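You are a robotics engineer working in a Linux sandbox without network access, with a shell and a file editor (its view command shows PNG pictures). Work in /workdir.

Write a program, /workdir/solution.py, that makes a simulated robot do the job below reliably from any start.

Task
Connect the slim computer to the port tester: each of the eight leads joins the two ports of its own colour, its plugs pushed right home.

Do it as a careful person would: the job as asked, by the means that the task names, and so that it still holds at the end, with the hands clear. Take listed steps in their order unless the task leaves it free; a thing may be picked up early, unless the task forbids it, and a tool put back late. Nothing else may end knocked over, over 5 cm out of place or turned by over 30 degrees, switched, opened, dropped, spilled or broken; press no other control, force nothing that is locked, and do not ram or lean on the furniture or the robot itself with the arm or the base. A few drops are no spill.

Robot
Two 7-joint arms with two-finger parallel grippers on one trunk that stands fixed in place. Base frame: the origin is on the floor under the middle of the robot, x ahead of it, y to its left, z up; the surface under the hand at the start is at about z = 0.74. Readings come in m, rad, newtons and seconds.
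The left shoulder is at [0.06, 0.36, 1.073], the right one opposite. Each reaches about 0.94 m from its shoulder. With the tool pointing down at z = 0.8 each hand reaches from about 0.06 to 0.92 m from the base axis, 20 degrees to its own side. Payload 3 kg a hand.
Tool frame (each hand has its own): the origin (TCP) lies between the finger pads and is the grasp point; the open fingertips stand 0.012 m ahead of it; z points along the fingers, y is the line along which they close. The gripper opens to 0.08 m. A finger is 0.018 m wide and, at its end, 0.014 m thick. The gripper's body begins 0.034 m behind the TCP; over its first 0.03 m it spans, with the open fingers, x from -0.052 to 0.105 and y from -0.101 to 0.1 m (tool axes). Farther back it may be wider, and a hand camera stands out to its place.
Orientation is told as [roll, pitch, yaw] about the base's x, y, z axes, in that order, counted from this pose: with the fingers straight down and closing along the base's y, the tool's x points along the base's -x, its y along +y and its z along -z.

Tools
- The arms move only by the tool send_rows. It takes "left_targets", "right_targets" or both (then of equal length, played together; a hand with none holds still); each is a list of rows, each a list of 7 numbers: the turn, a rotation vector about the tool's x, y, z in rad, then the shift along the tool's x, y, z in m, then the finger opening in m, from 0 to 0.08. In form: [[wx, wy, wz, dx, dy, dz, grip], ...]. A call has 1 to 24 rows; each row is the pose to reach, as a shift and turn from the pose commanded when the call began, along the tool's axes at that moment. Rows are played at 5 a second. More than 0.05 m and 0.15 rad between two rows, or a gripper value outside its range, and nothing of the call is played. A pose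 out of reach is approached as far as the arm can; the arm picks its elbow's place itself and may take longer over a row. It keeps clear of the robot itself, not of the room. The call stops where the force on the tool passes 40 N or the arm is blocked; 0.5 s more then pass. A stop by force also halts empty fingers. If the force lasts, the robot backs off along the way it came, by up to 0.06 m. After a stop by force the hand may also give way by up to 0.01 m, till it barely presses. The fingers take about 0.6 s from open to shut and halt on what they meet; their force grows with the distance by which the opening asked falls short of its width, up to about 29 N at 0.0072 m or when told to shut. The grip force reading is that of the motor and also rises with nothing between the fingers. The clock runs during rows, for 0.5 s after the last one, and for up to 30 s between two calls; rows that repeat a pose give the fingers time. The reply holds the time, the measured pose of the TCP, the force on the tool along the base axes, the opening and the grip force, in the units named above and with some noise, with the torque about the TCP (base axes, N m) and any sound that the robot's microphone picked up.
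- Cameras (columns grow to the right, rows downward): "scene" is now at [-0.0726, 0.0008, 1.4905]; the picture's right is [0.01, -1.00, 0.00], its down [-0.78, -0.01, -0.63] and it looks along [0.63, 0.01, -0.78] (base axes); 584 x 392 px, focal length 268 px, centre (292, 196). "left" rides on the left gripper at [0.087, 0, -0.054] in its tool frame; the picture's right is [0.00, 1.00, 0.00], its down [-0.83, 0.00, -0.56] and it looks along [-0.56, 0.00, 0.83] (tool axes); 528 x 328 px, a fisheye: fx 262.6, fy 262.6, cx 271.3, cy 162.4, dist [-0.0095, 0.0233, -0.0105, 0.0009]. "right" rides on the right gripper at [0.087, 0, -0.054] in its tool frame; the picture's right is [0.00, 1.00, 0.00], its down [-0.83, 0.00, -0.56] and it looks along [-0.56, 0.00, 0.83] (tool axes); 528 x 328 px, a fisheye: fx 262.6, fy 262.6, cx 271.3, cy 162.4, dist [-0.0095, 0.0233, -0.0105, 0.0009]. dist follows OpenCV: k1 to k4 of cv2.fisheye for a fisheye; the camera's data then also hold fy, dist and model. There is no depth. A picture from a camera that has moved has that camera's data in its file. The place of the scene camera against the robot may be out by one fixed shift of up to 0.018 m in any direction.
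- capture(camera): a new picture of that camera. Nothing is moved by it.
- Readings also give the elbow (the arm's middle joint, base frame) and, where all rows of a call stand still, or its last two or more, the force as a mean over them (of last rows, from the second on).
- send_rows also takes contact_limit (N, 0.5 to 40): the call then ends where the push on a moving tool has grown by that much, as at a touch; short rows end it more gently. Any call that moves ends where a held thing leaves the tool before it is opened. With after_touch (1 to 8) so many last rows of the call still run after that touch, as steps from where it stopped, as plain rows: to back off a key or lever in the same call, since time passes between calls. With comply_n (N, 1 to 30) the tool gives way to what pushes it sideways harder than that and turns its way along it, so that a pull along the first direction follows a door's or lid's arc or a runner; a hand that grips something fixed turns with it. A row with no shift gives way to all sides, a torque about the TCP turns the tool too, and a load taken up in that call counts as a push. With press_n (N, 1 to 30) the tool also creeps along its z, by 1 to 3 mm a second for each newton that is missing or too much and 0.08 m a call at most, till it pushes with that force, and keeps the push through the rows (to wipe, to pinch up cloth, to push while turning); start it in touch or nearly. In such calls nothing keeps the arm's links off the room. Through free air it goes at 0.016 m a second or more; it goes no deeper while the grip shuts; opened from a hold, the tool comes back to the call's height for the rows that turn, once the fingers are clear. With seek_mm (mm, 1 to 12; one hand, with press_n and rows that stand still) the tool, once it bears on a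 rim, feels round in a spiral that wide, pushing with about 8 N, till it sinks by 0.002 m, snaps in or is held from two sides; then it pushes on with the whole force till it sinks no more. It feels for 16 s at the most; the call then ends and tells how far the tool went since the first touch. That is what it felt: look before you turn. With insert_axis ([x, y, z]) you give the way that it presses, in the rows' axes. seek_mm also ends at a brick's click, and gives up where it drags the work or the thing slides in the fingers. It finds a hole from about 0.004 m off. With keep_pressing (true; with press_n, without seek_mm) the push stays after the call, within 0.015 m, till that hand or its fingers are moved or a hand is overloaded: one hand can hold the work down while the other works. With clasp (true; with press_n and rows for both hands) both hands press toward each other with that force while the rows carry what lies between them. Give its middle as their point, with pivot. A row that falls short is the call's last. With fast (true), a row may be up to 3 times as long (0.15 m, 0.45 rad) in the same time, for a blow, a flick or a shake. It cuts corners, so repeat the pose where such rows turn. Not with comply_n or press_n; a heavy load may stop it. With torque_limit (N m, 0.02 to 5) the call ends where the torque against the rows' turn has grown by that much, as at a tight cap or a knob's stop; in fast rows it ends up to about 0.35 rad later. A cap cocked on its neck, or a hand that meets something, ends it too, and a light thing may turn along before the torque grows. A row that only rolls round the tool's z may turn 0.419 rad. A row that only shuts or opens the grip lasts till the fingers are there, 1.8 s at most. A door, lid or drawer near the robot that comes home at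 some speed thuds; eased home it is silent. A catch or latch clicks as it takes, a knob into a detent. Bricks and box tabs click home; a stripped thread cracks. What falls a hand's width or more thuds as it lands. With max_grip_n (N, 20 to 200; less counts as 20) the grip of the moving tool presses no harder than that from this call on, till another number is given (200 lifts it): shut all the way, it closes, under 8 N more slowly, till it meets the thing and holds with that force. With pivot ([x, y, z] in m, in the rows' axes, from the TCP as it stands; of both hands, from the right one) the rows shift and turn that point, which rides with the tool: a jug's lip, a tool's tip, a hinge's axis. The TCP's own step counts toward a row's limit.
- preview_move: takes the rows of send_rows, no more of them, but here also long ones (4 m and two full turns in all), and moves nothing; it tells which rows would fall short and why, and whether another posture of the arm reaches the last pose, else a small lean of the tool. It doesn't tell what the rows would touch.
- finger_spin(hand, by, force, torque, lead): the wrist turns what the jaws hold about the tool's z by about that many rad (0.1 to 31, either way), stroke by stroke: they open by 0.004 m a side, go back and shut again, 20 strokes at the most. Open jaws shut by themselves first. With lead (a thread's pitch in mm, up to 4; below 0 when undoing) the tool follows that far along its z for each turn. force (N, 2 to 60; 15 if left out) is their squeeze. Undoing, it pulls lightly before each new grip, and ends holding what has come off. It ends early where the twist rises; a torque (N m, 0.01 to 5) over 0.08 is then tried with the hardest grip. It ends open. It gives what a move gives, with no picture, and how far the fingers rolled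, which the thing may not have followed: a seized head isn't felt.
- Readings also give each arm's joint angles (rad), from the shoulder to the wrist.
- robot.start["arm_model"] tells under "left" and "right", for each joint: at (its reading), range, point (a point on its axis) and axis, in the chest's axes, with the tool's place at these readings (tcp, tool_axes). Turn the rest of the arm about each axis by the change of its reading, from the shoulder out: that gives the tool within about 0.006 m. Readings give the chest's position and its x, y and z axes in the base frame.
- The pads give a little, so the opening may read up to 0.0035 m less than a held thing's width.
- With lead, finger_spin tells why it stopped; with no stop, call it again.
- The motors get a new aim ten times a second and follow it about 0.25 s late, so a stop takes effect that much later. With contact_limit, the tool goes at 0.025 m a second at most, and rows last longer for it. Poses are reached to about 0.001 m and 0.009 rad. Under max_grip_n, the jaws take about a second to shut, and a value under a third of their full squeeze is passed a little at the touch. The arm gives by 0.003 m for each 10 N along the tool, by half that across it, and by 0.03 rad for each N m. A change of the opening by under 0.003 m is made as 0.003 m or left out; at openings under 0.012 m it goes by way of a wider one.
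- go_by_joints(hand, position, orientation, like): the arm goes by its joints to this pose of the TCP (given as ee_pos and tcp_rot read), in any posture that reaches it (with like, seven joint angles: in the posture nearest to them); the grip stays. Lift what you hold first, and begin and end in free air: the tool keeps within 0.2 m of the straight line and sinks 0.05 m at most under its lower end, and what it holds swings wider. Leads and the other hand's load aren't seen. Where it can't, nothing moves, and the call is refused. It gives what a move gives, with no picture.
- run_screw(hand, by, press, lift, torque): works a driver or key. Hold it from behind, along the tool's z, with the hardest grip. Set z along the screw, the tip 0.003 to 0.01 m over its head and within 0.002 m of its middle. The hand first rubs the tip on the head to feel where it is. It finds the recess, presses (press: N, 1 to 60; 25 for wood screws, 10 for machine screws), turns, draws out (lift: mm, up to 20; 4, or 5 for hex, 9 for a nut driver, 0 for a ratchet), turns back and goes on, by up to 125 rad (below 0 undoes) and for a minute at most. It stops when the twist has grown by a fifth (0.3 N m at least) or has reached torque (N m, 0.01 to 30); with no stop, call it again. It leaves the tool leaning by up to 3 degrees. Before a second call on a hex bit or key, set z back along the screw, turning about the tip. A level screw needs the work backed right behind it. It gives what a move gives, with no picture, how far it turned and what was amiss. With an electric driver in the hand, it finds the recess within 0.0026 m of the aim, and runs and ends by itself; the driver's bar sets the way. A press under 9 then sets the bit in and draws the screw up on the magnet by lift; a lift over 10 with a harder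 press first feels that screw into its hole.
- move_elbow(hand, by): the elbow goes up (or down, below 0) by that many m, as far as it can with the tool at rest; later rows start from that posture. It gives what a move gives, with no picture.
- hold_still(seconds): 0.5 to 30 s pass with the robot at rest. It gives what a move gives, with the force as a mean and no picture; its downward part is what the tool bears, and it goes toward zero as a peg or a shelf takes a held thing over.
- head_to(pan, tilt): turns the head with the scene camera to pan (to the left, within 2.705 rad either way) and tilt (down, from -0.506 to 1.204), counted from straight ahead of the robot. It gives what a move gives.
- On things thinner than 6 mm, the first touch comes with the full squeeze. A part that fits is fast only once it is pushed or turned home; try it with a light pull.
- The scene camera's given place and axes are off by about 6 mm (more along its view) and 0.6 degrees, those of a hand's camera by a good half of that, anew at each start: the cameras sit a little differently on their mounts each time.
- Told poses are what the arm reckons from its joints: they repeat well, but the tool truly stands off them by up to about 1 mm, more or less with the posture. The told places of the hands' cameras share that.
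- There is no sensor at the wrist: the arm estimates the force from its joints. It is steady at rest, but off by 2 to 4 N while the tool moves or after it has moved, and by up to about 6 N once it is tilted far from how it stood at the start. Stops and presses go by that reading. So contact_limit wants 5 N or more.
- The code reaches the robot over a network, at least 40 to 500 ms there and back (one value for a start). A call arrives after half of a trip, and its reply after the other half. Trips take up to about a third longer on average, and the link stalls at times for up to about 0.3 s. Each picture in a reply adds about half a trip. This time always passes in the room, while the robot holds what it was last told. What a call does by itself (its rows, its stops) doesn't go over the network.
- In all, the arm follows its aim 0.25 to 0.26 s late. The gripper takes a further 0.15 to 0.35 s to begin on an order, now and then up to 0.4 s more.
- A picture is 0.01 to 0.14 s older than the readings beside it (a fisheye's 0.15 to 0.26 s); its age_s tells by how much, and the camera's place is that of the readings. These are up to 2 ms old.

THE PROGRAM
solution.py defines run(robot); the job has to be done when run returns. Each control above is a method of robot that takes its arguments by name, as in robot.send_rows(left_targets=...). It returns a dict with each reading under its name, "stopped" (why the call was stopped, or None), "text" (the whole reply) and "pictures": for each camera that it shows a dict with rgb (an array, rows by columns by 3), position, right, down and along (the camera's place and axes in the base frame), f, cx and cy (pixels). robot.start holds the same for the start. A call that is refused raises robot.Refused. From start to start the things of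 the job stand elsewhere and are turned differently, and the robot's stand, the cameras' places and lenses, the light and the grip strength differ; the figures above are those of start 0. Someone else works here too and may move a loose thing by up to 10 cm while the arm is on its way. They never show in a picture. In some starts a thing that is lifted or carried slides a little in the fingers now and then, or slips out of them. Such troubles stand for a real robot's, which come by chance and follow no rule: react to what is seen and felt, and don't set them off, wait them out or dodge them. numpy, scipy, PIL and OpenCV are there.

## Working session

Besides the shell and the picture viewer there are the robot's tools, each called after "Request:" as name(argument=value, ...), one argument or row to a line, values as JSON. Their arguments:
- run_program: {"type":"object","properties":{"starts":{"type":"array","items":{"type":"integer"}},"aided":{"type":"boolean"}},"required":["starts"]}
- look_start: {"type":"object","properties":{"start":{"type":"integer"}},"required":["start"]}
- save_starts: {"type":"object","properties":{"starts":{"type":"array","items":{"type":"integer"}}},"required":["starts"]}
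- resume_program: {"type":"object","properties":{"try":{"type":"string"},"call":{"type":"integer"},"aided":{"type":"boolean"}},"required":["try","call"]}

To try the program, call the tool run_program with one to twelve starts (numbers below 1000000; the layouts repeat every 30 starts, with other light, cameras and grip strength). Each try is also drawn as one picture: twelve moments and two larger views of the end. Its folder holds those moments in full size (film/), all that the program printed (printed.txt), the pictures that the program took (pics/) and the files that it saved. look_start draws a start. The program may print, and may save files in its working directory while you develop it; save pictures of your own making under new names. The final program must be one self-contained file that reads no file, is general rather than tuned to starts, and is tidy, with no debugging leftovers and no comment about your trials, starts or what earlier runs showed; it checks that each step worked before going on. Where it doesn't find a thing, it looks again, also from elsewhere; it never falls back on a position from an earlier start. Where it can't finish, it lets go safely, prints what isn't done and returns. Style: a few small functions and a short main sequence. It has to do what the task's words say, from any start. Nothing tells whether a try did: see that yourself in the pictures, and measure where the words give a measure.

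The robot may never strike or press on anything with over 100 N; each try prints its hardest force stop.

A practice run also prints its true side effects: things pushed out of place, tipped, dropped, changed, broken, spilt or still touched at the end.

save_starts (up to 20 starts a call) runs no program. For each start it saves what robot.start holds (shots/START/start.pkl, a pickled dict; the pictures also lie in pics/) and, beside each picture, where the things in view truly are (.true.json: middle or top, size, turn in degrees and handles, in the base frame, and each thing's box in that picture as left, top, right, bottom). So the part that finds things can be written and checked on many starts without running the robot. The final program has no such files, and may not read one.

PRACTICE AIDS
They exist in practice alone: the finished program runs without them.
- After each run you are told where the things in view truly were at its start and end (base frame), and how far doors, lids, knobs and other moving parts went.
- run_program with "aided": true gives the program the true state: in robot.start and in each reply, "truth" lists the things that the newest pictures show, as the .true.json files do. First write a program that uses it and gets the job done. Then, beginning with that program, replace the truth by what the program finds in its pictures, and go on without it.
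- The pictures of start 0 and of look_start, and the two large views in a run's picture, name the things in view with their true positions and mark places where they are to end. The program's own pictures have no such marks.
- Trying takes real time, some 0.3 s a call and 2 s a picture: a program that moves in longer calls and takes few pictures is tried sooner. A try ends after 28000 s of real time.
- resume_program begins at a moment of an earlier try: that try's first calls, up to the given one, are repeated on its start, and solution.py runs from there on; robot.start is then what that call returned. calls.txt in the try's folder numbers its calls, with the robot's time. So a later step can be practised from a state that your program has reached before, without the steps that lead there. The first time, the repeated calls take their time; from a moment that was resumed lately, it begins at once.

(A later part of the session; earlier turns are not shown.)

```bash
cd /workdir; cat dev/p1_core.py dev/p2_box.py
```

```text
"""Join a computer and a port tester with eight colour-coded leads.

Lengths are in metres and poses are 4 x 4 matrices in the base frame. A box's frame lies in
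the middle of its row of ports, x into the box and z up. A plug's frame lies on its shoulder
(where the body meets the metal tip), x toward the tip: when it is home, it is the port's frame.
"""
from collections import Counter, namedtuple

import cv2
import numpy as np
from scipy.ndimage import gaussian_filter1d, percentile_filter
from scipy.optimize import linear_sum_assignment
from scipy.sparse.csgraph import dijkstra
from scipy.spatial import cKDTree
from scipy.spatial.transform import Rotation

TABLE, ROOM = 0.74, 0.44
PORT_HEIGHT, PORT_PITCH = 0.042, 0.03
BOX_WIDTH, BOX_DEPTH, TOP = 0.266, 0.16, 0.0301
PATCH_SIDE, PATCH_LOW, PATCH_HIGH, TAG_NEAR, TAG_FAR = 0.0136, -0.014, 0.023, 0.0032, 0.0223
RELIEF_WIDTH, CABLE, LEAD, SAG = 0.006, 0.004, 0.56, 1.1e-4
FINGER_THICK, FINGER_WIDE, FINGER_TIP, OPEN = 0.014, 0.018, 0.012, 0.08

Kind = namedtuple("Kind", "tint width height body tip round")
KINDS = {
    "black": Kind((0.34, 0.33, 0.33), 0.012, 0.012, 0.030, 0.010, True),
    "red": Kind((1.34, 0.42, 0.38), 0.020, 0.011, 0.028, 0.009, False),
    "blue": Kind((0.38, 0.63, 1.23), 0.016, 0.009, 0.028, 0.009, False),
    "white": Kind((1.55, 1.49, 1.41), 0.016, 0.009, 0.028, 0.009, False),
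    "yellow": Kind((1.62, 1.32, 0.31), 0.015, 0.013, 0.025, 0.014, False),
    "green": Kind((0.58, 1.16, 0.52), 0.010, 0.010, 0.026, 0.014, True),
    "pink": Kind((1.52, 0.98, 1.14), 0.010, 0.010, 0.026, 0.014, True),
    "orange": Kind((1.53, 0.80, 0.32), 0.010, 0.010, 0.026, 0.014, True),
}
COLOURS = list(KINDS)
FINGERS_DOWN = np.diag([-1.0, 1.0, -1.0, 1.0])


# ---------------------------------------------------------------- geometry

def pose(x=0.0, y=0.0, z=0.0, roll=0.0, pitch=0.0, yaw=0.0):
    m = np.eye(4)
    m[:3, :3] = Rotation.from_euler("xyz", [roll, pitch, yaw]).as_matrix()
    m[:3, 3] = x, y, z
    return m


def twist(change):
    """The pose of a shift (three numbers) and a rotation vector (three more)."""
    m = np.eye(4)
    m[:3, :3] = cv2.Rodrigues(np.array(change[3:], float))[0]
    m[:3, 3] = change[:3]
    return m


def between(a, b):
    """The shift and rotation vector that lead from pose a to pose b, in a's axes."""
    m = np.linalg.inv(a) @ b
    return np.r_[m[:3, 3], Rotation.from_matrix(m[:3, :3]).as_rotvec()]


def place(frame, points):
    return np.asarray(points, float) @ frame[:3, :3].T + frame[:3, 3]


def local(frame, points):
    return (np.asarray(points, float) - frame[:3, 3]) @ frame[:3, :3]


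def angles(frame):
    return Rotation.from_matrix(frame[:3, :3]).as_euler("xyz")


def heading(frame):
    return np.arctan2(frame[1, 0], frame[0, 0])


def level(frame):
    return pose(*frame[:3, 3], yaw=heading(frame))


def raised(frame, height):
    return pose(z=height) @ frame


def apart(a, b):
    """The distance of two frames along the table."""
    return np.linalg.norm(a[:2, 3] - b[:2, 3])


def grid(xs, ys, zs):
    return np.stack(np.meshgrid(xs, ys, zs, indexing="ij"), -1).reshape(-1, 3)


def solve(misfit, spread, start=None, rounds=4):
    """Robust least squares for parameters that are expected within +-spread of zero."""
    spread = np.asarray(spread, float)
    x = np.zeros(len(spread)) if start is None else start / spread
    for _ in range(rounds):
        r = misfit(x * spread)
        slope = np.stack([(misfit((x + e) * spread) - r) * 1e3 for e in np.eye(len(x)) * 1e-3], 1)
        weighted = slope / (1 + (r / 2) ** 2)[:, None]
        x = x - np.linalg.solve(slope.T @ weighted + np.eye(len(x)), weighted.T @ r + x)
    return x * spread


# ---------------------------------------------------------------- pictures

class View:
    """A hand camera's picture; `mount` corrects the told place of the camera."""

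    def __init__(self, picture, mount):
        self.lens = picture
        self.rgb = picture["rgb"].astype(np.float32)
        axes = np.array([picture["right"], picture["down"], picture["along"]]).T
        self.told = pose(*picture["position"])
        self.told[:3, :3] = Rotation.from_matrix(axes).as_matrix()
        self.frame = self.told @ twist(mount)
        self.hidden = np.zeros(self.rgb.shape[:2], np.uint8)

    def project(self, points):
        p, k = local(self.frame, points), self.lens["dist"]
        r = np.hypot(p[..., 0], p[..., 1]) + 1e-12
        t = np.arctan2(r, p[..., 2])
        gain = t * np.polyval([k[3], k[2], k[1], k[0], 1], t * t) / r
        focal, centre = [self.lens["f"], self.lens["fy"]], [self.lens["cx"], self.lens["cy"]]
        return p[..., :2] * gain[..., None] * focal + centre

    def shows(self, pixels):
        height, width = self.rgb.shape[:2]
        u, v = pixels[..., 0], pixels[..., 1]
        inside_lens = np.hypot(u - self.lens["cx"], v - self.lens["cy"]) < 1.03 * self.lens["f"]
        return inside_lens & (u > 2) & (u < width - 3) & (v > 2) & (v < height - 3)

    def hide(self, frame, xs, ys, zs):
        """Mark what a cuboid covers."""
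        for low, high in zip(ys[:-1], ys[1:]):
            corners = self.project(place(frame, grid(xs, [low, high], zs)))
            cv2.fillConvexPoly(self.hidden, cv2.convexHull(np.int32(np.round(corners))), 1)

    def sample(self, pixels):
        rows = pixels.reshape(len(pixels), -1, 2).astype(np.float32)
        return cv2.remap(self.rgb, rows, None, cv2.INTER_CUBIC).reshape(*pixels.shape[:-1], 3)

    def colour_at(self, points):
        return self.sample(self.project(points))


def ramp(value, zero, one):
    return np.clip((value - zero) / (one - zero), 0, 1)


def chroma(rgb):
    """Hue and saturation as the angle and length of a complex number."""
    return np.asarray(rgb, np.float32) @ np.exp(2j * np.pi / 3 * np.arange(3)).astype(np.complex64)


def likeness(rgb, grey):
    """How much each pixel looks like each lead's colour, given the table's grey."""
    seen = rgb / grey
    tints = np.array([kind.tint for kind in KINDS.values()], np.float32)
    shade = np.clip(seen.max(-1, keepdims=True) / 0.9, 0.45, 1)
    share = chroma(seen)[..., None] / chroma(tints) / shade
    like = ramp(abs(np.angle(share)), 0.27, 0.14) * ramp(abs(share), 0.15, 0.75)
    white = np.minimum(KINDS["white"].tint[0], 255 / grey[..., 0]).clip(1.08) - 1
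    dull = ramp(abs(chroma(seen)) / (seen.mean(-1) + 0.3), 0.22, 0.14)
    like[..., COLOURS.index("white")] = dull * ramp((seen[..., 0] - 1) / white, 0.25, 0.7)
    like[..., COLOURS.index("black")] = dull * ramp(seen.mean(-1), 0.62, 0.42)
    return like.astype(np.float32)


def table_grey(rgb):
    """The commonest dull colour among the given pixels."""
    rgb = rgb.reshape(-1, 3)
    dull = rgb[(np.ptp(rgb, axis=1) < 0.3 * rgb.max(1)) & (rgb.max(1) > 45)]
    return np.median(dull, 0) if len(dull) else np.full(3, 128, np.float32)


# ---------------------------------------------------------------- the two boxes

SLOTS = np.array([(0, (3.5 - slot) * PORT_PITCH, 0) for slot in range(8)])
ON_PATCH = grid([0], [-0.009, 0.009], [-0.009, 0.008, 0.018])
ON_TAG = grid([0.008, 0.018], [-0.009, 0.009], [TOP])
OFF_PATCH = np.array([(0, 0, -0.02), (0, 0, 0.027), (0.028, 0, TOP)])
LOOSE_BOX, KNOWN_BOX = [3e-3, 3e-3, 3e-3, 5e-3, 5e-3, 0.02], [3e-3, 3e-3, 1e-3, 3e-3, 1e-3, 0.02]
BOX_VIEWS = [(-0.05, 0, 0.13), (-0.03, 0, 0.06), (-0.06, -0.02, 0.07, 0, 0, 0.7), (-0.06, 0.02, 0.07, 0, 0, -0.7),
             (-0.05, 0, 0.09, 0, -0.4), (-0.06, 0, 0.09, 0.45, -0.1), (-0.06, 0, 0.09, -0.45, -0.1)]


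def spot_box(view, near, wide=False):
    """The frame of the row of eight coloured patches near a frame, and how many it matched."""
    grey = table_grey(view.rgb[20:200])
    like = np.delete(likeness(view.rgb, grey), COLOURS.index("white"), -1)
    like = cv2.GaussianBlur(like, (0, 0), 1.5)
    marks = SLOTS[:, None] + np.vstack([ON_PATCH, ON_TAG, OFF_PATCH])
    weights = np.r_[np.full(10, 1 / 10), np.full(3, -1 / 5)].astype(np.float32)
    for reach, turn, count in [(0.16, 0.28, 73)] * wide + [(0.016, 0.09, 13), (0.004, 0.02, 7)]:
        shifts = grid(np.linspace(-reach, reach, count), np.linspace(-reach, reach, count // 2 + 1), [0])
        best = (-np.inf, near)
        for yaw in np.linspace(-turn, turn, 9):
            frame = near @ pose(yaw=yaw)
            pixels = view.project(place(frame, shifts[:, None, None] + marks))
            u, v = (np.where(view.shows(pixels), pixels[..., i] + 0.5, 0).astype(int) for i in (0, 1))
            score = np.einsum("nspc,p->nsc", like[v, u], weights).max(1).sum(1)
            if score.max() > best[0]:
                best = (score.max(), frame @ pose(*shifts[score.argmax()]))
        near = best[1]
    return near, best[0]


def patch_rims():
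    """Points on the borders of the patches on a box's face and top, each with its way out, its way along and a point inside."""
    rims = []
    for corner, up, length in ((np.array([0, 0, PATCH_LOW]), np.array([0, 0, 1]), PATCH_HIGH - PATCH_LOW),
                               (np.array([TAG_NEAR, 0, TOP]), np.array([1, 0, 0]), TAG_FAR - TAG_NEAR)):
        left, inside = np.array([0, 1, 0]), corner + up * (length - 0.006)
        for side in (1, -1):
            rims += [(corner + side * PATCH_SIDE * left + at * up, side * left, up, inside) for at in np.arange(0.003, length - 0.002, 0.006)]
            rims += [(corner + (side > 0) * length * up + at * left, side * up, left, inside) for at in np.linspace(-0.01, 0.01, 5)]
    return (np.array(rims) + SLOTS[:, None, None] * [[1], [0], [0], [1]]).reshape(-1, 4, 3).transpose(1, 0, 2)


def patch_edges(view, box, reach):
    """Points on the patches' borders (box frame), with the pixel and the normal seen for each."""
    points, outward, along, inside = patch_rims()
    pixels = view.project(place(box, points))
    along = view.project(place(box, points + 1e-3 * along)) - pixels
    normals = along[:, ::-1] * (1, -1) / np.linalg.norm(along, axis=1, keepdims=True)
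    normals *= np.sign(((view.project(place(box, points + 1e-3 * outward)) - pixels) * normals).sum(1))[:, None]
    inside = np.median(view.colour_at(place(box, inside[:, None] + grid([0], [-0.008, 0, 0.008], [0]))), 1)
    steps = np.arange(-reach - 2, reach + 2.1, 0.25)
    profile = view.sample(pixels[:, None] + steps[:, None] * normals[:, None])
    unlike = np.linalg.norm(profile - inside[:, None], axis=2)
    rise = gaussian_filter1d(unlike, 2.5, order=1)
    leaves_patch = unlike[:, :-16] < 0.45 * unlike[:, 16:]
    peak = (rise[:, 8:-8] * leaves_patch * np.exp(-(steps[8:-8] / reach) ** 2)).argmax(1) + 8
    before, top, after = (rise[np.arange(len(peak)), peak + i] for i in (-1, 0, 1))
    offset = steps[peak] + 0.125 * (before - after) / np.minimum(before - 2 * top + after, -1e-6)
    good = view.shows(pixels) & (top > 1.2) & (top >= np.maximum(before, after)) & (abs(offset) < reach)
    return points[good], (pixels + offset[:, None] * normals)[good], normals[good]


def edge_misfit(view, box, edges):
    points, pixels, normals = edges
    return ((view.project(place(box, points)) - pixels) * normals).sum(1) / 0.25


def fit_box(view, box, spread):
    """The box's frame fitted to one view, and how many edge points bear it out."""
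    for reach in (6, 3, 2):
        edges = patch_edges(view, box, reach)
        box = box @ twist(solve(lambda x: edge_misfit(view, box @ twist(x), edges) * 2 / reach, spread))
    return box, int((abs(edge_misfit(view, box, edges)) < 2.5).sum())


def calibrate(views, boxes):
    """The camera's mount and the box's frame that agree with all the views of it."""
    edges = [patch_edges(view, box, 2) for view, box in zip(views, boxes)]
    guess = pose(*boxes[0][:2, 3], TABLE + PORT_HEIGHT, yaw=heading(boxes[0]))

    def misfit(x):
        for view in views:
            view.frame = view.told @ twist(x[:6])
        return np.concatenate([edge_misfit(v, guess @ twist(x[6:]), e) for v, e in zip(views, edges)])

    x = None
    for noise in (60, 20, 6):
        x = solve(lambda x: misfit(x) / noise, [4e-3, 4e-3, 4e-3] + [7e-3] * 3 + [0.01, 0.01, 3e-3, 0.01, 0.02, 0.05], x)
    return x[:6], guess @ twist(x[6:]), np.median(abs(misfit(x))) * 0.25


def port_colours(view, box):
    """Which colour each of the eight ports has, and how badly the colours match."""
    seen = np.median(view.colour_at(place(box, SLOTS[:, None] + np.vstack([ON_PATCH[2::3], ON_TAG]))), 1).clip(1)
    tints = np.array([kind.tint for kind in KINDS.values()])
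    seen, tints = (np.log(c / c.mean(0) + 0.1) for c in (seen, tints))
    unlike = ((seen[:, None] - tints) ** 2).sum(2)
    slots, colours = linear_sum_assignment(unlike)
    return [COLOURS[i] for i in colours], unlike[slots, colours].sum()


def agreement(view, box, order):
    """How well the ports show these colours in this order, from 0 to 1."""
    rgb = view.colour_at(place(box, SLOTS[:, None] + np.vstack([ON_PATCH, ON_TAG])))
    like = likeness(rgb, table_grey(view.rgb[20:200]))
    return np.median([like[slot, :, COLOURS.index(colour)].mean() for slot, colour in enumerate(order)])


def locate_box(view, near, order=None, wide=False):
    """The box's frame and its support, from a rough frame. The colours settle which port is which."""
    near = spot_box(view, near, wide)[0]
    fits = [fit_box(view, near @ pose(y=slots * PORT_PITCH), LOOSE_BOX) for slots in (-1, 0, 1)]
    return max(fits, key=lambda fit: agreement(view, fit[0], order) if order else -port_colours(view, fit[0])[1])
```

```bash
cd /workdir; cat dev/p3_plug.py dev/p4_hand.py
```

```text
# ---------------------------------------------------------------- the leads

Plug = namedtuple("Plug", "colour frame score")


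class Plan:
    """The table from straight above, each spot from the nearest view: what colour of lead lies where."""

    def __init__(self, views, frame, xs, ys, step):
        self.frame = pose(*frame[:2, 3], TABLE + 0.007, yaw=heading(frame))
        self.step, self.corner = step, np.array([xs[0], ys[0]])
        xs, ys = np.arange(*xs, step), np.arange(*ys, step)
        self.points = place(self.frame, grid(xs, ys, [0])).reshape(len(xs), -1, 3)
        self.rgb = np.zeros(self.points.shape, np.float32); self.sum = 1e-30  # dbg
        likes, nearness = zip(*map(self.redraw, views))
        self.seen = np.float32(sum(nearness) > 0)
        self.like = sum(like * near[..., None] for like, near in zip(likes, nearness)) / (sum(nearness) + 1e-30)[..., None]
        disc = cv2.getStructuringElement(cv2.MORPH_ELLIPSE, (round(0.007 / step),) * 2)
        self.thick = cv2.morphologyEx(self.like, cv2.MORPH_OPEN, disc)

    def redraw(self, view):
        pixels = view.project(self.points)
        seen = view.shows(pixels)
        u, v = pixels[seen].T.astype(int)
        seen[seen] = view.hidden[v, u] == 0
        rgb = np.clip(view.sample(pixels), 0, 255)
        away = np.linalg.norm(self.points[..., :2] - view.frame[:2, 3], axis=2)
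        grey = table_grey(rgb[seen & (away < 0.25)])
        light = np.where(seen & (abs(chroma(rgb / grey)) < 0.06), rgb[..., 0] / grey[0], 1)
        sparse = percentile_filter(light[::8, ::8], 65, 13).clip(0.7, 1.3)
        light = cv2.resize(cv2.blur(sparse, (5, 5)), light.shape[::-1])
        w = (seen * np.exp(-away / 0.015))[..., None]; self.rgb = self.rgb + w * rgb; self.sum = self.sum + w  # dbg
        return likeness(rgb, light[..., None] * grey), np.float32(seen * np.exp(-away / 0.015))

    def cells(self, points):
        return ((local(self.frame, points)[..., 1::-1] - self.corner[::-1]) / self.step).astype(np.float32)

    def mark(self, plug):
        """Enter a plug's metal tip, which has no colour of its own, among the thick things."""
        kind, outline = KINDS[plug.colour], np.zeros(self.seen.shape, np.uint8)
        corners = place(plug.frame, grid([-0.005, kind.tip], np.array([-0.5, 0.5]) * (kind.width - 0.004), [0]))
        cv2.fillConvexPoly(outline, cv2.convexHull(np.int32(self.cells(corners))), 1)
        self.thick[outline > 0, COLOURS.index(plug.colour)] = 1

    def read(self, layer, points):
        cells = self.cells(points)
        found = cv2.remap(layer, cells.reshape(len(cells), -1, 2), None, cv2.INTER_LINEAR)
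        return found.reshape(points.shape[:-1] + layer.shape[2:])

    def foreign(self, layer, colour, points):
        """How much a layer shows of the other colours at these points."""
        return np.delete(self.read(layer, points), COLOURS.index(colour), -1).max(-1)

    def shows(self, plug):
        around = place(plug.frame, grid([-0.025, -0.012, 0.002], [-0.004, 0.004], [0]))
        return self.read(self.seen, around).min() > 0.5


def match_plug(plan, colour, middle):
    """The plug that best explains a thick spot of its colour."""
    kind, layer = KINDS[colour], np.ascontiguousarray(plan.like[..., COLOURS.index(colour)])
    xs, half = np.linspace(-kind.body / 2 + 0.002, kind.body / 2 - 0.002, 6), kind.width / 2
    body = grid(xs, np.linspace(0.002 - half, half - 0.002, 3), [0])
    flanks = grid(xs, [-half - 0.005, half + 0.005], [0])
    ahead = grid(kind.body / 2 + np.array([0.005, 0.012, 0.019]), [-0.003, 0, 0.003], [0])
    shoulders = grid(-kind.body / 2 - np.array([0.012, 0.018]), [-0.007, 0.007], [0])
    cable = grid(-kind.body / 2 - np.array([0.008, 0.016, 0.024, 0.032]), [-0.002, 0, 0.002], [0])
    best = Plug(colour, pose(*middle), -1)
    for yaws, reach in ((np.arange(0, 6.28, 0.2), 0.01), (np.linspace(-0.12, 0.12, 9), 0.002)):
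        frames = np.array([best.frame @ pose(yaw=yaw) for yaw in yaws])
        shifts = grid(np.linspace(-reach, reach, 9), np.linspace(-0.002, 0.002, 3), [0])

        def found(marks):
            points = np.einsum("fij,spj->fspi", frames[:, :3, :3], shifts[:, None] + marks) + best.frame[:3, 3]
            return plan.read(layer, points)

        trail = found(cable).reshape(len(yaws), -1, 4, 3).max(-1).mean(-1)
        score = (found(body).mean(-1) + 0.5 * trail - found(flanks).mean(-1)
                 - 0.7 * found(ahead).mean(-1) - 0.5 * found(shoulders).mean(-1))
        i, j = np.unravel_index(score.argmax(), score.shape)
        best = Plug(colour, frames[i] @ pose(*shifts[j]), float(score[i, j]))
    frame = best.frame @ pose(kind.body / 2)
    frame[2, 3] = TABLE + kind.height / 2
    return best._replace(frame=frame)


def find_plugs(plan, colours):
    plugs, cells = [], round(0.03 / plan.step)
    for colour in colours:
        thick = cv2.GaussianBlur(plan.like[..., COLOURS.index(colour)], (0, 0), 0.004 / plan.step)
        for _ in range(12):
            row, column = np.unravel_index(thick.argmax(), thick.shape)
            if thick[row, column] < 0.45:
                break
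            plugs.append(match_plug(plan, colour, plan.points[row, column]))
            cv2.circle(thick, (int(column), int(row)), cells, 0, -1)
    return [plug for plug in plugs if plug.score > 0.6 and plan.shows(plug)]


def trace(plan, colour, start):
    """Points on a lead's cable, and how far along it each lies from a start."""
    like, thick = (layer[..., COLOURS.index(colour)] for layer in (plan.like, plan.thick))
    thin = (cv2.blur(like, (3, 3)) > 0.3) & (cv2.dilate(thick, np.ones((5, 5))) < 0.3)
    points = np.vstack([start[:3, 3], plan.points[::3, ::3][thin[::3, ::3]]])
    tree = cKDTree(points[:, :2])
    along = dijkstra(tree.sparse_distance_matrix(tree, 0.03, output_type="coo_matrix").tocsr(), indices=0)
    return points[np.isfinite(along)], along[np.isfinite(along)]


def plug_corners(kind):
    """The corners of a plug's body: a cylinder or a cuboid, with bevelled edges."""
    if kind.round:
        ring = np.exp(1j * np.arange(16) * np.pi / 8) * kind.width / 2
        return np.array([(x, at.real, at.imag) for x in (-0.0003, 0.0003 - kind.body) for at in ring])
    half = np.array([kind.body, kind.width, kind.height]) / 2
    signs = grid(*[[-1, 1]] * 3)
    return (signs[:, None] * (half - 0.0012 * (1 - np.eye(3)))).reshape(-1, 3) - (kind.body / 2, 0, 0)


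def plug_edges(view, plug, reach):
    """Points on the outline of a plug's body (its frame), with the pixel and the normal seen for each."""
    kind = KINDS[plug.colour]
    corners = plug_corners(kind)
    flat = view.project(place(plug.frame, corners))
    ring = cv2.convexHull(np.float32(flat), returnPoints=False)[:, 0]
    ring = np.r_[ring, ring[0]]
    lengths = np.r_[0, np.linalg.norm(np.diff(flat[ring], axis=0), axis=1).cumsum()]
    marks = np.arange(0.5, 64) / 64 * lengths[-1]
    points = np.stack([np.interp(marks, lengths, corners[ring, i]) for i in range(3)], 1)
    along = np.diff(flat[ring], axis=0)[np.searchsorted(lengths, marks) - 1]
    normals = along[:, ::-1] * (1, -1) / np.linalg.norm(along, axis=1, keepdims=True)
    pixels = view.project(place(plug.frame, points))
    normals *= np.sign(((pixels - flat.mean(0)) * normals).sum(1))[:, None]
    steps = np.arange(-reach, reach + 0.1, 0.25)
    profile = view.sample(pixels[:, None] + steps[:, None] * normals[:, None])
    around = view.colour_at(place(plug.frame, grid(np.linspace(-0.06, 0.03, 12), np.linspace(-0.05, 0.05, 12), [0])))
    light = (profile / table_grey(around)).mean(-1)
    body = {"black": -1.5 * light.clip(0, 0.8), "white": 2 * np.log(light.clip(0.7))}.get(plug.colour)
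    if body is None:
        body = likeness(profile, table_grey(around))[..., COLOURS.index(plug.colour)]
    fall = np.maximum(-gaussian_filter1d(body, 2, order=1, mode="nearest"), 1e-6)
    offset = fall ** 4 @ steps / (fall ** 4).sum(1)
    beside_relief = (points[:, 0] > 0.0013 - kind.body) | (abs(points[:, 1]) > 0.0045)
    good = (fall.max(1) > 0.025) & (abs(offset) < 0.8 * reach) & beside_relief
    return points[good], (pixels + offset[:, None] * normals)[good], normals[good]


def fit_plug(views, plug):
    """The plug, flat or on its edge, fitted to its outline in several views; its score is the share of the outline found."""
    kind = KINDS[plug.colour]
    guesses = [pose(0.002), pose(-0.004)] + [pose(z=(kind.width - kind.height) / 2, roll=np.pi / 2)] * (not kind.round)
    return max((fit_outline(views, plug._replace(frame=plug.frame @ guess)) for guess in guesses), key=lambda fit: fit.score)


def fit_outline(views, plug):
    spread = [3e-3, 3e-3, 2e-3, 1e-4 if KINDS[plug.colour].round else 0.08, 0.06, 0.1, 0.5]
    guess, change = plug.frame, np.zeros(7)
    for reach in (8, 6, 4, 3):
        edges = [plug_edges(view, plug, reach) for view in views]

        def misfit(x):
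            return np.concatenate([edge_misfit(v, guess @ twist(x[:6]), e) + 4 * (x[6] - 0.45) for v, e in zip(views, edges)]) / reach

        change = solve(misfit, spread, change, rounds=3)
        found = (abs(misfit(change)) < 1.5).sum() / 64 / len(views)
        plug = Plug(plug.colour, guess @ twist(change[:6]), found - 0.1 * abs(change[6]))
    return plug


def on_edge(plug):
    return abs(plug.frame[2, 1]) > 0.7


def standing_height(plug):
    return KINDS[plug.colour].width if on_edge(plug) else KINDS[plug.colour].height
# ---------------------------------------------------------------- the hands

POSTURE = [-0.7, -0.3, 0.8, 2.3, 0.35, 0.9, -0.3]
HULL = np.vstack([grid([-0.016, 0.016], np.linspace(-0.095, 0.095, 13), [0.033]),
                  grid([-0.025, 0.025], np.linspace(-0.103, 0.103, 13), [0.052]),
                  grid([-0.032, 0.032], np.linspace(-0.103, 0.103, 13), [0.075]),
                  grid([-0.088, -0.05, 0.03, 0.054], [-0.024, 0, 0.024], [0.044]),
                  grid([-0.107], [-0.024, 0, 0.024], [0.062]),
                  grid([-0.01, 0.01], [-0.027, 0.027], [-0.012, 0.005]), grid([-0.01, 0.01], [-0.04, 0.04], [0.02])])


class Hand:
    """One arm with its camera and its box. Its frame has x ahead of the camera and z up the hand."""

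    def __init__(self, robot, side):
        self.robot, self.side, self.out = robot, side, 1 if side == "left" else -1
        self.shoulder = pose(*robot.start["arm_model"][side]["point"][0])
        self.other, self.mount, self.box, self.order, self.home = None, np.zeros(6), None, [], set()
        self.grip, self.held, self.heard, self.tries, self.lies = OPEN, None, "", Counter(), {}
        self.read(robot.start)
        self.aim, self.yaw = self.tool, heading(self.tool)

    def read(self, reply):
        self.tool = pose(*reply[f"{self.side}_ee_pos"], *reply[f"{self.side}_tcp_rot"])
        self.force = np.array(reply[f"{self.side}_wrist_force"])
        self.width, self.joints = reply[f"{self.side}_width"], np.array(reply[f"{self.side}_joint angles"])
        self.heard += "".join(line for line in reply["text"].splitlines() if line.startswith("heard"))

    def bearing(self, frame):
        """The direction from the shoulder to a pose."""
        ahead, aside = frame[:2, 3] - self.shoulder[:2, 3]
        return np.arctan2(aside, ahead)

    def numbers(self, frame, last_yaw=0.0):
        """A pose as six numbers, with the yaw counted so that the wrist gets there from the last one."""
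        roll, pitch, yaw = angles(frame)
        yaws = yaw + 2 * np.pi * np.arange(-1, 2)
        strain = np.maximum(abs(self.out * (yaws - self.bearing(frame)) + 0.6) - 2.9, 0)
        return np.array([*frame[:3, 3], roll, pitch, yaws[np.argmin(abs(yaws - last_yaw) + 12 * strain)]])

    def rows(self, frames):
        changes = [between(self.aim @ FINGERS_DOWN, frame @ FINGERS_DOWN) for frame in frames]
        return [[*map(float, change[3:]), *map(float, change[:3]), float(self.grip)] for change in changes]

    def played(self, frames, reply):
        """Take in the reply to these poses; tell whether the hand went all the way."""
        self.read(reply)
        short = f"{self.side} hand out of reach" in reply["text"] and np.linalg.norm(between(frames[-1], self.tool)) > 0.003
        self.aim = self.tool if reply["stopped"] or short else frames[-1]
        self.yaw = np.unwrap([self.yaw, *map(heading, frames), heading(self.aim)])[-1]
        return not (reply["stopped"] or short)

    def go(self, *frames, **how):
        return move({self: frames}, **how)

    def reach(self, goal):
        """Go to a pose in free air and take out what the arm misses it by."""
        arrived = self.go(goal, step=0.02, rest=1)
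        miss = between(self.aim, self.tool)
        if arrived and (np.linalg.norm(miss[:3]) > 0.0009 or np.linalg.norm(miss[3:]) > 0.012):
            self.aim = self.aim @ twist(0.7 * miss)
            arrived = self.go(goal, rest=1)
        return arrived

        self.grip = opening
        return self.go(self.aim, rest=3)

    def above(self, height):
        """The present pose, at least so high over the table."""
        return raised(self.aim, max(TABLE + height - self.aim[2, 3], 0))

    def look(self):
        view = View(self.robot.capture(camera=self.side)["pictures"][self.side], self.mount)
        for side in (1, -1):
            span = side * (self.width / 2 + np.array([-0.002, FINGER_THICK + 0.003]))
            view.hide(self.tool, [-0.011, 0.011], span, [-FINGER_TIP - 0.002, 0.01])
            view.hide(self.tool, [-0.011, 0.011], span + side * 0.012, [0.006, 0.04])
        return view

    def port(self, colour):
        return self.box @ pose(*SLOTS[self.order.index(colour)])

    def lead_end(self, colour):
        """Where the cable of a lead ends on this hand's side, as last known."""
        if self.held:
            return self.aim @ pose(-0.02)
        if colour in self.home:
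            return self.port(colour) @ pose(-0.06)
        return self.lies.get(colour, self.box @ pose(-0.2)) @ pose(-0.04)

    def middle(self):
        """The frame on the table between the two boxes' faces."""
        return pose(*(self.box[:2, 3] + self.other.box[:2, 3]) / 2, TABLE, yaw=(heading(self.box) + heading(self.other.box)) / 2)

    def off_shoulder(self, frame, least=0.28):
        """The pose, moved ahead if the arm cannot fold that far."""
        ahead, aside = frame[:2, 3] - self.shoulder[:2, 3]
        return pose(max(np.sqrt(max(least ** 2 - aside ** 2, 0)) - ahead, 0)) @ frame

    def fits(self, frame, margin=0.0):
        """Whether the hand can stand at a pose, clear of the boxes, their plugs and the things at the sides."""
        hull = place(frame, HULL)
        for hand in (self, self.other):
            x, y, z = local(hand.box, hull).T
            if ((x > -0.002 - margin) & (x < BOX_DEPTH) & (abs(y) < BOX_WIDTH / 2 + 0.003 + margin) & (z < TOP + 0.003)).any():
                return False
            for colour in hand.home:
                aside = abs(y - SLOTS[hand.order.index(colour), 1])
                if ((x > -0.034 - margin) & (x < 0) & (aside < 0.016 + margin) & (z < KINDS[colour].height / 2 + 0.001)).any():
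                    return False
        within = abs(local(self.middle(), hull)[:, 1]).max() < ROOM + 0.04 - margin
        return within and 0.225 + margin < apart(frame, self.shoulder) < 0.79 - margin


def move(routes, step=0.045, rest=0, **limits):
    """Take each hand through its poses, all in step; tell whether they got there."""
    hands = list(routes)
    tracks = {hand: [np.r_[hand.aim[:3, 3], angles(hand.aim)[:2], hand.yaw]] for hand in hands}
    for goals in zip(*routes.values()):
        legs = {hand: hand.numbers(goal, tracks[hand][-1][5]) - tracks[hand][-1] for hand, goal in zip(hands, goals)}
        count = max(int(max(np.linalg.norm(leg[:3]) / step, abs(leg[3:]).sum() / 0.14)) + 1 for leg in legs.values())
        for hand, leg in legs.items():
            tracks[hand] += [tracks[hand][-1] + leg * (i + 1) / count for i in range(count)]
    tracks = {hand: [pose(*at) for at in track[1:] + track[-1:] * rest] for hand, track in tracks.items()}
    for first in range(0, len(tracks[hands[0]]), 22):
        parts = {hand: track[first:first + 22] for hand, track in tracks.items()}
        reply = hands[0].robot.send_rows(**{f"{h.side}_targets": h.rows(part) for h, part in parts.items()}, **limits)
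        if not all([hand.played(part, reply) for hand, part in parts.items()]):
            return False
    return True


def park(*hands):
    """Take the hands out of the way, and the arms back to their usual posture."""
    spots = {hand: pose(0.48, hand.out * 0.5, TABLE + 0.28) for hand in hands}
    move({hand: [hand.above(0.2), spot] for hand, spot in spots.items()}, step=0.04)
    for hand, spot in spots.items():
        if abs(hand.joints - POSTURE).max() > 0.9:
            hand.read(hand.robot.go_by_joints(hand=hand.side, position=spot[:3, 3].tolist(), orientation=[0, 0, 0], like=POSTURE))
            hand.aim, hand.yaw = hand.tool, heading(hand.tool)


def study_box(hand, first_look):
    """Find the hand's box, read its colours and calibrate the camera on it."""
    hand.go(first_look, rest=2)
    box, score = spot_box(hand.look(), pose(*first_look[:2, 3] + (0.12, 0), TABLE + PORT_HEIGHT), wide=True)
    if score < 3 or hand.out * box[1, 3] < 0:
        return False
    views, boxes, order = [], [], None
    for stand in BOX_VIEWS:
        hand.go(level(box) @ pose(*stand), rest=2)
        views.append(hand.look())
        boxes.append(locate_box(views[-1], boxes[0] if boxes else box, order)[0])
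        box = pose(*boxes[0][:2, 3], TABLE + PORT_HEIGHT, yaw=heading(boxes[0]))
        order = port_colours(views[0], boxes[0])[0]
    hand.go(hand.above(0.2))
    mount, box, error = calibrate(views, boxes)
    note(hand.side, round(score, 1), "".join(c[:3] for c in order), np.round(mount * 1000, 1), hand.numbers(box), round(error, 2), [round(float(agreement(v, box, order)), 1) for v in views])  # dbg
    if error < 0.45 and agreement(views[0], box, order) > 0.3 and abs(box[2, 3] - TABLE - PORT_HEIGHT) < 0.01:
        hand.mount, hand.box, hand.order = mount, box, order
    return hand.box is not None


def follow_box(hand, view):
    """Bring the box's frame up to date; tell whether the view shows the box."""
    box, support = fit_box(view, hand.box, KNOWN_BOX)
    if support < 90 or agreement(view, box, hand.order) < 0.25:
        box, support = locate_box(view, hand.box, hand.order, wide=True)
    note("box", hand.side, support, np.round(between(hand.box, box) * 1000, 1), round(float(agreement(view, box, hand.order)), 2))  # dbg
    if support < 70 or agreement(view, box, hand.order) < 0.25:
        return False
    hand.box = box
    return True
```

```bash
cd /workdir; cat dev/p5_look.py dev/p6_ways.py
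```

```text
# ---------------------------------------------------------------- looking at the table

def table_plan(hand, views, frame, xs, ys, step):
    """A plan of the table and the plugs on it, leaving out the boxes and what is plugged into them."""
    for view in views:
        for owner in (hand, hand.other):
            view.hide(owner.box, [-0.002, BOX_DEPTH], np.linspace(-0.5, 0.5, 5) * BOX_WIDTH, [0.003 - PORT_HEIGHT, TOP])
            for colour in owner.home:
                view.hide(owner.port(colour), [-0.04, 0], np.array([-0.5, 0.5]) * (KINDS[colour].width + 0.003), [-0.007, 0.007])
    plan = Plan(views, frame, xs, ys, step)
    plugs = sorted(find_plugs(plan, COLOURS), key=lambda plug: -plug.score)
    plugs = [plug for plug in plugs if abs(local(hand.middle(), plug.frame[:3, 3])[1]) < ROOM + 0.02]
    for plug in plugs:
        plan.mark(plug)
    dump_plan(plan, plugs)  # dbg
    return plan, plugs


def port_is_empty(hand, view, colour):
    kind = KINDS[colour]
    back = grid(np.linspace(0.003 - kind.body, -0.01, 4), [-0.002, 0, 0.002], [kind.height / 2 - 0.002])
    grey = table_grey(view.rgb[20:200]) * (0.8 if colour == "black" else 1)
    seen = likeness(view.colour_at(place(hand.port(colour), back)), grey)[:, COLOURS.index(colour)].mean()
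    if seen < 0.6: note("EMPTY?", hand.side, colour, seen)  # dbg
    return seen < 0.25


def survey(hands):
    """Look over the whole table with both hands."""
    views = []
    for back in (0.19, 0.03):
        spots = {hand: hand.middle() @ pose(-back, hand.out * 0.25, 0.17, pitch=0.35) for hand in hands}
        for hand in hands:
            hand.grip = OPEN
        move({hand: [hand.above(0.15), spot] for hand, spot in spots.items()}, rest=2)
        views += [hand.look() for hand in hands]
    for hand, view in zip(hands, views[2:]):
        if follow_box(hand, view):
            hand.home -= {colour for colour in hand.home if port_is_empty(hand, view, colour)}
    return table_plan(hands[0], views, hands[0].middle(), (-0.37, 0.1), (-ROOM - 0.05, ROOM + 0.05), 0.001)


def examine(hand, plug):
    """Look at a plug from close by, from two sides: its exact pose and a plan of what lies round it."""
    spot, views = pose(*plug.frame[:2, 3], TABLE + 0.1, yaw=heading(plug.frame)), []
    stand = spot @ (pose(-0.045, yaw=np.pi) if np.cos(heading(spot) - hand.bearing(spot)) < -0.7 else pose(0.03))
    for side in (-1, 1):
        hand.go(hand.off_shoulder(stand @ pose(0, side * 0.06, pitch=0.3)), rest=2)
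        note("   joints", hand.joints)  # dbg
        views.append(hand.look())
    plan, plugs = table_plan(hand, views, spot, (-0.13, 0.06), (-0.08, 0.08), 0.0007)
    for seen in plugs:
        if seen.colour == plug.colour and apart(seen.frame, spot) < 0.045:
            return settled(fit_plug(views, seen), plan), plan
    return None, plan


def settled(plug, plan):
    """The plug, laid level on the table unless it is seen to rest on something."""
    kind, half = KINDS[plug.colour], standing_height(plug) / 2
    ends = place(plug.frame, [(0, 0, 0), (-kind.body, 0, 0)])[:, 2] - TABLE - half
    beneath = place(level(plug.frame), grid(np.arange(-0.055, kind.tip, 0.002), np.linspace(-1, 1, 12) * (kind.width / 2 + 0.003), [0]))
    note("fit", plug.colour, round(plug.score, 2), plug.frame[:3, 3], angles(plug.frame), round(crowding(plan, plug.colour, beneath), 1), np.round(ends * 1000, 1))  # dbg
    if ends.max() > (0.002 if crowding(plan, plug.colour, beneath) > 0.3 else 0.005):
        return plug
    return plug._replace(frame=pose(*plug.frame[:2, 3], TABLE + half, roll=on_edge(plug) * np.pi / 2, yaw=heading(plug.frame)))


def crowding(plan, colour, points):
    """0 where no other lead lies at these points, 1 for a cable and 3 for a plug."""
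    plugs, cables = (np.sort(plan.foreign(layer, colour, points))[-6:].mean() for layer in (plan.thick, plan.like))
    return float(2 * ramp(plugs, 0.25, 0.6) + ramp(cables, 0.25, 0.6))
# ---------------------------------------------------------------- ways to get at a plug

Way = namedtuple("Way", "deed cost frame width end", defaults=(None, None))


def grasp_at(plan, plug, back, pitch):
    """The grasp so far behind a plug's shoulder; it costs more where the fingers come down on other leads."""
    kind = KINDS[plug.colour]
    width = kind.width if back < kind.body + FINGER_WIDE / 2 else RELIEF_WIDTH
    x, y, z = place(plug.frame, (-back, 0, 0))
    beside = width / 2 + np.linspace(0.002, FINGER_THICK + 0.005, 12)
    crowd = crowding(plan, plug.colour, place(level(plug.frame), grid(np.linspace(-0.011, 0.011, 12) - back, np.r_[-beside, beside], [0])))
    tips = max(z - standing_height(plug) / 2 + 0.0015, min(TABLE + CABLE, z - 0.0017) if crowd > 0.3 else 0)
    z = tips + FINGER_TIP * np.cos(pitch) + FINGER_WIDE / 2 * np.sin(pitch)
    return Way("move", crowd + 0.6 * pitch, pose(x, y, z, pitch=pitch, yaw=heading(plug.frame)), width)


def overhung(hand, frame):
    """Whether the cables of plugs that are home may hang over a place."""
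    offsets = [local(owner.port(colour), frame[:3, 3]) * (1, owner.out, 1) for owner in (hand, hand.other) for colour in owner.home]
    return any(ahead > -0.1 and -0.12 < outward < 0.04 for ahead, outward, _ in offsets)


def has_wide_neighbour(hand, colour):
    """Whether a plug that is home leaves no room for a finger beside this one's body."""
    beside = [KINDS[other].width for other in hand.home if abs(hand.order.index(other) - hand.order.index(colour)) == 1]
    return PORT_PITCH - (KINDS[colour].width + max(beside, default=0)) / 2 < FINGER_THICK + 0.0008


def grasps(hand, plan, plug):
    """The grasps that the hand has room for: to insert the plug with, or only to move it."""
    body, by_relief = KINDS[plug.colour].body, has_wide_neighbour(hand, plug.colour)
    backs = [body - 0.005, body - 0.009, body - 0.001, body - 0.012, body + 0.002, 0.006, -0.002, body + FINGER_WIDE / 2 + 0.002]
    for rank, back in enumerate(backs):
        options = (grasp_at(plan, plug, back, pitch) for pitch in (0, 0.17, 0.34, 0.5))
        way = next((way for way in options if hand.fits(way.frame)), None)
        if way:
            way = way._replace(cost=way.cost * (1 + 2 * overhung(hand, way.frame)))
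            pitch, on_relief = angles(way.frame)[1] - angles(plug.frame)[1], way.width == RELIEF_WIDTH
            yield way._replace(cost=way.cost + 0.03 * rank + 1.2 + on_relief)
            most = 0.12 if on_relief else -1 if by_relief else min((back - 0.013) / 0.024, 0.4)
            if -0.35 < pitch < most and not beside_box(hand, plug):
                yield way._replace(deed="insert", cost=way.cost + 0.03 * rank + 0.3 * (on_relief and not by_relief) + 2.5 * on_edge(plug))


def nearest_box(hand, plug):
    return level(min(hand.box, hand.other.box, key=lambda box: apart(box, plug.frame)))


def beside_box(hand, plug):
    """Whether a plug lies so far back that its lead passes under a box."""
    return local(nearest_box(hand, plug), place(plug.frame, (-0.04, 0, 0)))[0] > -0.005


def rakes(hand, plan, plug):
    """The strokes of the fingertips that draw a plug away from a box, if it lies too near one to be grasped."""
    kind, box = KINDS[plug.colour], nearest_box(hand, plug)
    held = pose(*place(plug.frame, (-0.03, 0, 0))[:2], TABLE + 0.0135, yaw=heading(plug.frame))
    clear = [length for length in np.arange(0, 0.16, 0.005) if hand.fits(pose(*-length * box[:3, 0]) @ held, 0.004)]
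    if not clear or clear[0] == 0 or beside_box(hand, plug):
        return
    far_side = local(box, place(plug.frame, grid([-0.036, 0], [-kind.width / 2, kind.width / 2], [0])))[:, 0].max()
    ahead, side, _ = local(box, place(plug.frame, (-0.02, 0, 0)))
    lane = grid(np.arange(ahead - clear[0] - 0.035, far_side + 0.025, 0.002), side + np.linspace(-0.02, 0.035, 14) * hand.out, [0])
    crowd, on_top = crowding(plan, plug.colour, place(box, lane)), standing_height(plug) - 0.002
    for cost, near_edge, height in ((0.8, far_side + 0.004, 0.005), (1.0, far_side + 0.001, 0.005), (1.3, ahead - 0.003, on_top),
                                    (1.4, ahead - 0.009, on_top), (1.5, ahead - 0.014, on_top)):
        starts = (box @ pose(near_edge, side, TABLE + height - box[2, 3], pitch=pitch) @ pose(FINGER_WIDE / 2, 0, FINGER_TIP) for pitch in (0, -0.2, -0.4))
        start = next(filter(hand.fits, starts), None)
        if start is not None:
            yield Way("rake", cost + crowd + 6 * overhung(hand, held), start, end=pose(*-(clear[0] + 0.022) * box[:3, 0]) @ start)


def tugs(hand, plan, plug):
    """The grasps of a plug's cable that draw the plug out into the open."""
    points, along = trace(plan, plug.colour, plug.frame @ pose(-0.04))
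    spots = place(hand.middle(), grid(np.arange(-0.28, -0.13, 0.02), hand.out * np.arange(-0.1, 0.35, 0.02), [0]))
    toward = plug.frame[:3, 3] - spots
    span = np.linalg.norm(spots - hand.other.lead_end(plug.colour)[:3, 3], axis=1)
    for length in np.arange(0.02, min(along.max() - 0.03, 0.25), 0.015):
        ahead, behind = (points[np.argsort(abs(along - length - side))[:5]].mean(0) for side in (-0.008, 0.008))
        frame = pose(*(ahead + behind)[:2] / 2, TABLE + FINGER_TIP + 0.001, yaw=np.arctan2(*(ahead - behind)[1::-1]))
        share = ((length + 0.04) / np.linalg.norm(toward, axis=1, keepdims=True)).clip(0, 1)
        lands = local(hand.middle(), spots + share * toward)
        misplaced = abs(lands[:, 0] + 0.2) + 0.2 * abs(hand.out * lands[:, 1] - 0.27) + 9 * (span + length - min(along.max(), LEAD - 0.03)).clip(0)
        best = misplaced.argmin()
        footprint = place(frame, grid(np.linspace(-0.011, 0.011, 12), np.linspace(-0.026, 0.026, 27), [0]))
        if hand.fits(frame, 0.003) and np.linalg.norm(points - frame[:3, 3], axis=1).min() < 0.008 and misplaced[best] < 0.25:
            end = pose(*spots[best, :2], TABLE + 0.025, yaw=np.arctan2(*toward[best, 1::-1]))
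            yield Way("tug", 2.5 + 12 * misplaced[best] + 2 * crowding(plan, plug.colour, footprint), frame, CABLE, end)


def cheapest(hand, plug, ways, barred):
    """The best of the ways to deal with a plug; a deed grows dearer each time it is tried."""
    ways = [way._replace(cost=way.cost + 0.8 * hand.tries[plug.colour, way.deed]) for way in ways]
    return min((way for way in ways if not (barred and way.deed == "insert")), key=lambda way: way.cost, default=None)


def free_spot(hand, plan, colour):
    """A place on the table where a plug has room round it, can be grasped and keeps its lead nearly straight."""
    spots = place(hand.middle(), grid(np.arange(-0.29, -0.035, 0.005), hand.out * np.arange(0.1, 0.4, 0.01), [0]))
    facing = pose(yaw=heading(hand.middle()) + hand.out * np.pi / 2)
    worth = -0.05 * np.linalg.norm(spots - hand.aim[:3, 3], axis=1)
    for layer, enough, length in ((plan.like, 0.03, 0.04), (plan.thick, 0.04, 0.04), (plan.thick, 0.015, 0.14)):
        taken = (np.delete(layer, COLOURS.index(colour), -1).max(-1) > 0.4) | (plan.seen == 0)
        room = cv2.distanceTransform(np.uint8(~taken), cv2.DIST_L2, 3) * plan.step
        worth += plan.read(room, spots[:, None] + place(facing, grid(-np.arange(0, length + 0.01, 0.02), [0], [0]))).min(1).clip(0, enough)
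    span = np.linalg.norm(place(facing, (-0.04, 0, 0)) + spots - hand.other.lead_end(colour)[:3, 3], axis=1)
    least, most = (0.35, LEAD - 0.1) if hand.other.held or colour in hand.other.home else (LEAD - 0.06, LEAD - 0.01)
    worth -= 0.5 * (span - most).clip(0) + 0.15 * (least - span).clip(0)
    spots = [pose(*spot) @ facing for spot in spots[np.argsort(-worth)[:600]]]
    return next((spot for spot in spots if hand.fits(spot @ pose(-0.035, 0, 0.013), 0.012)), spots[0])
```

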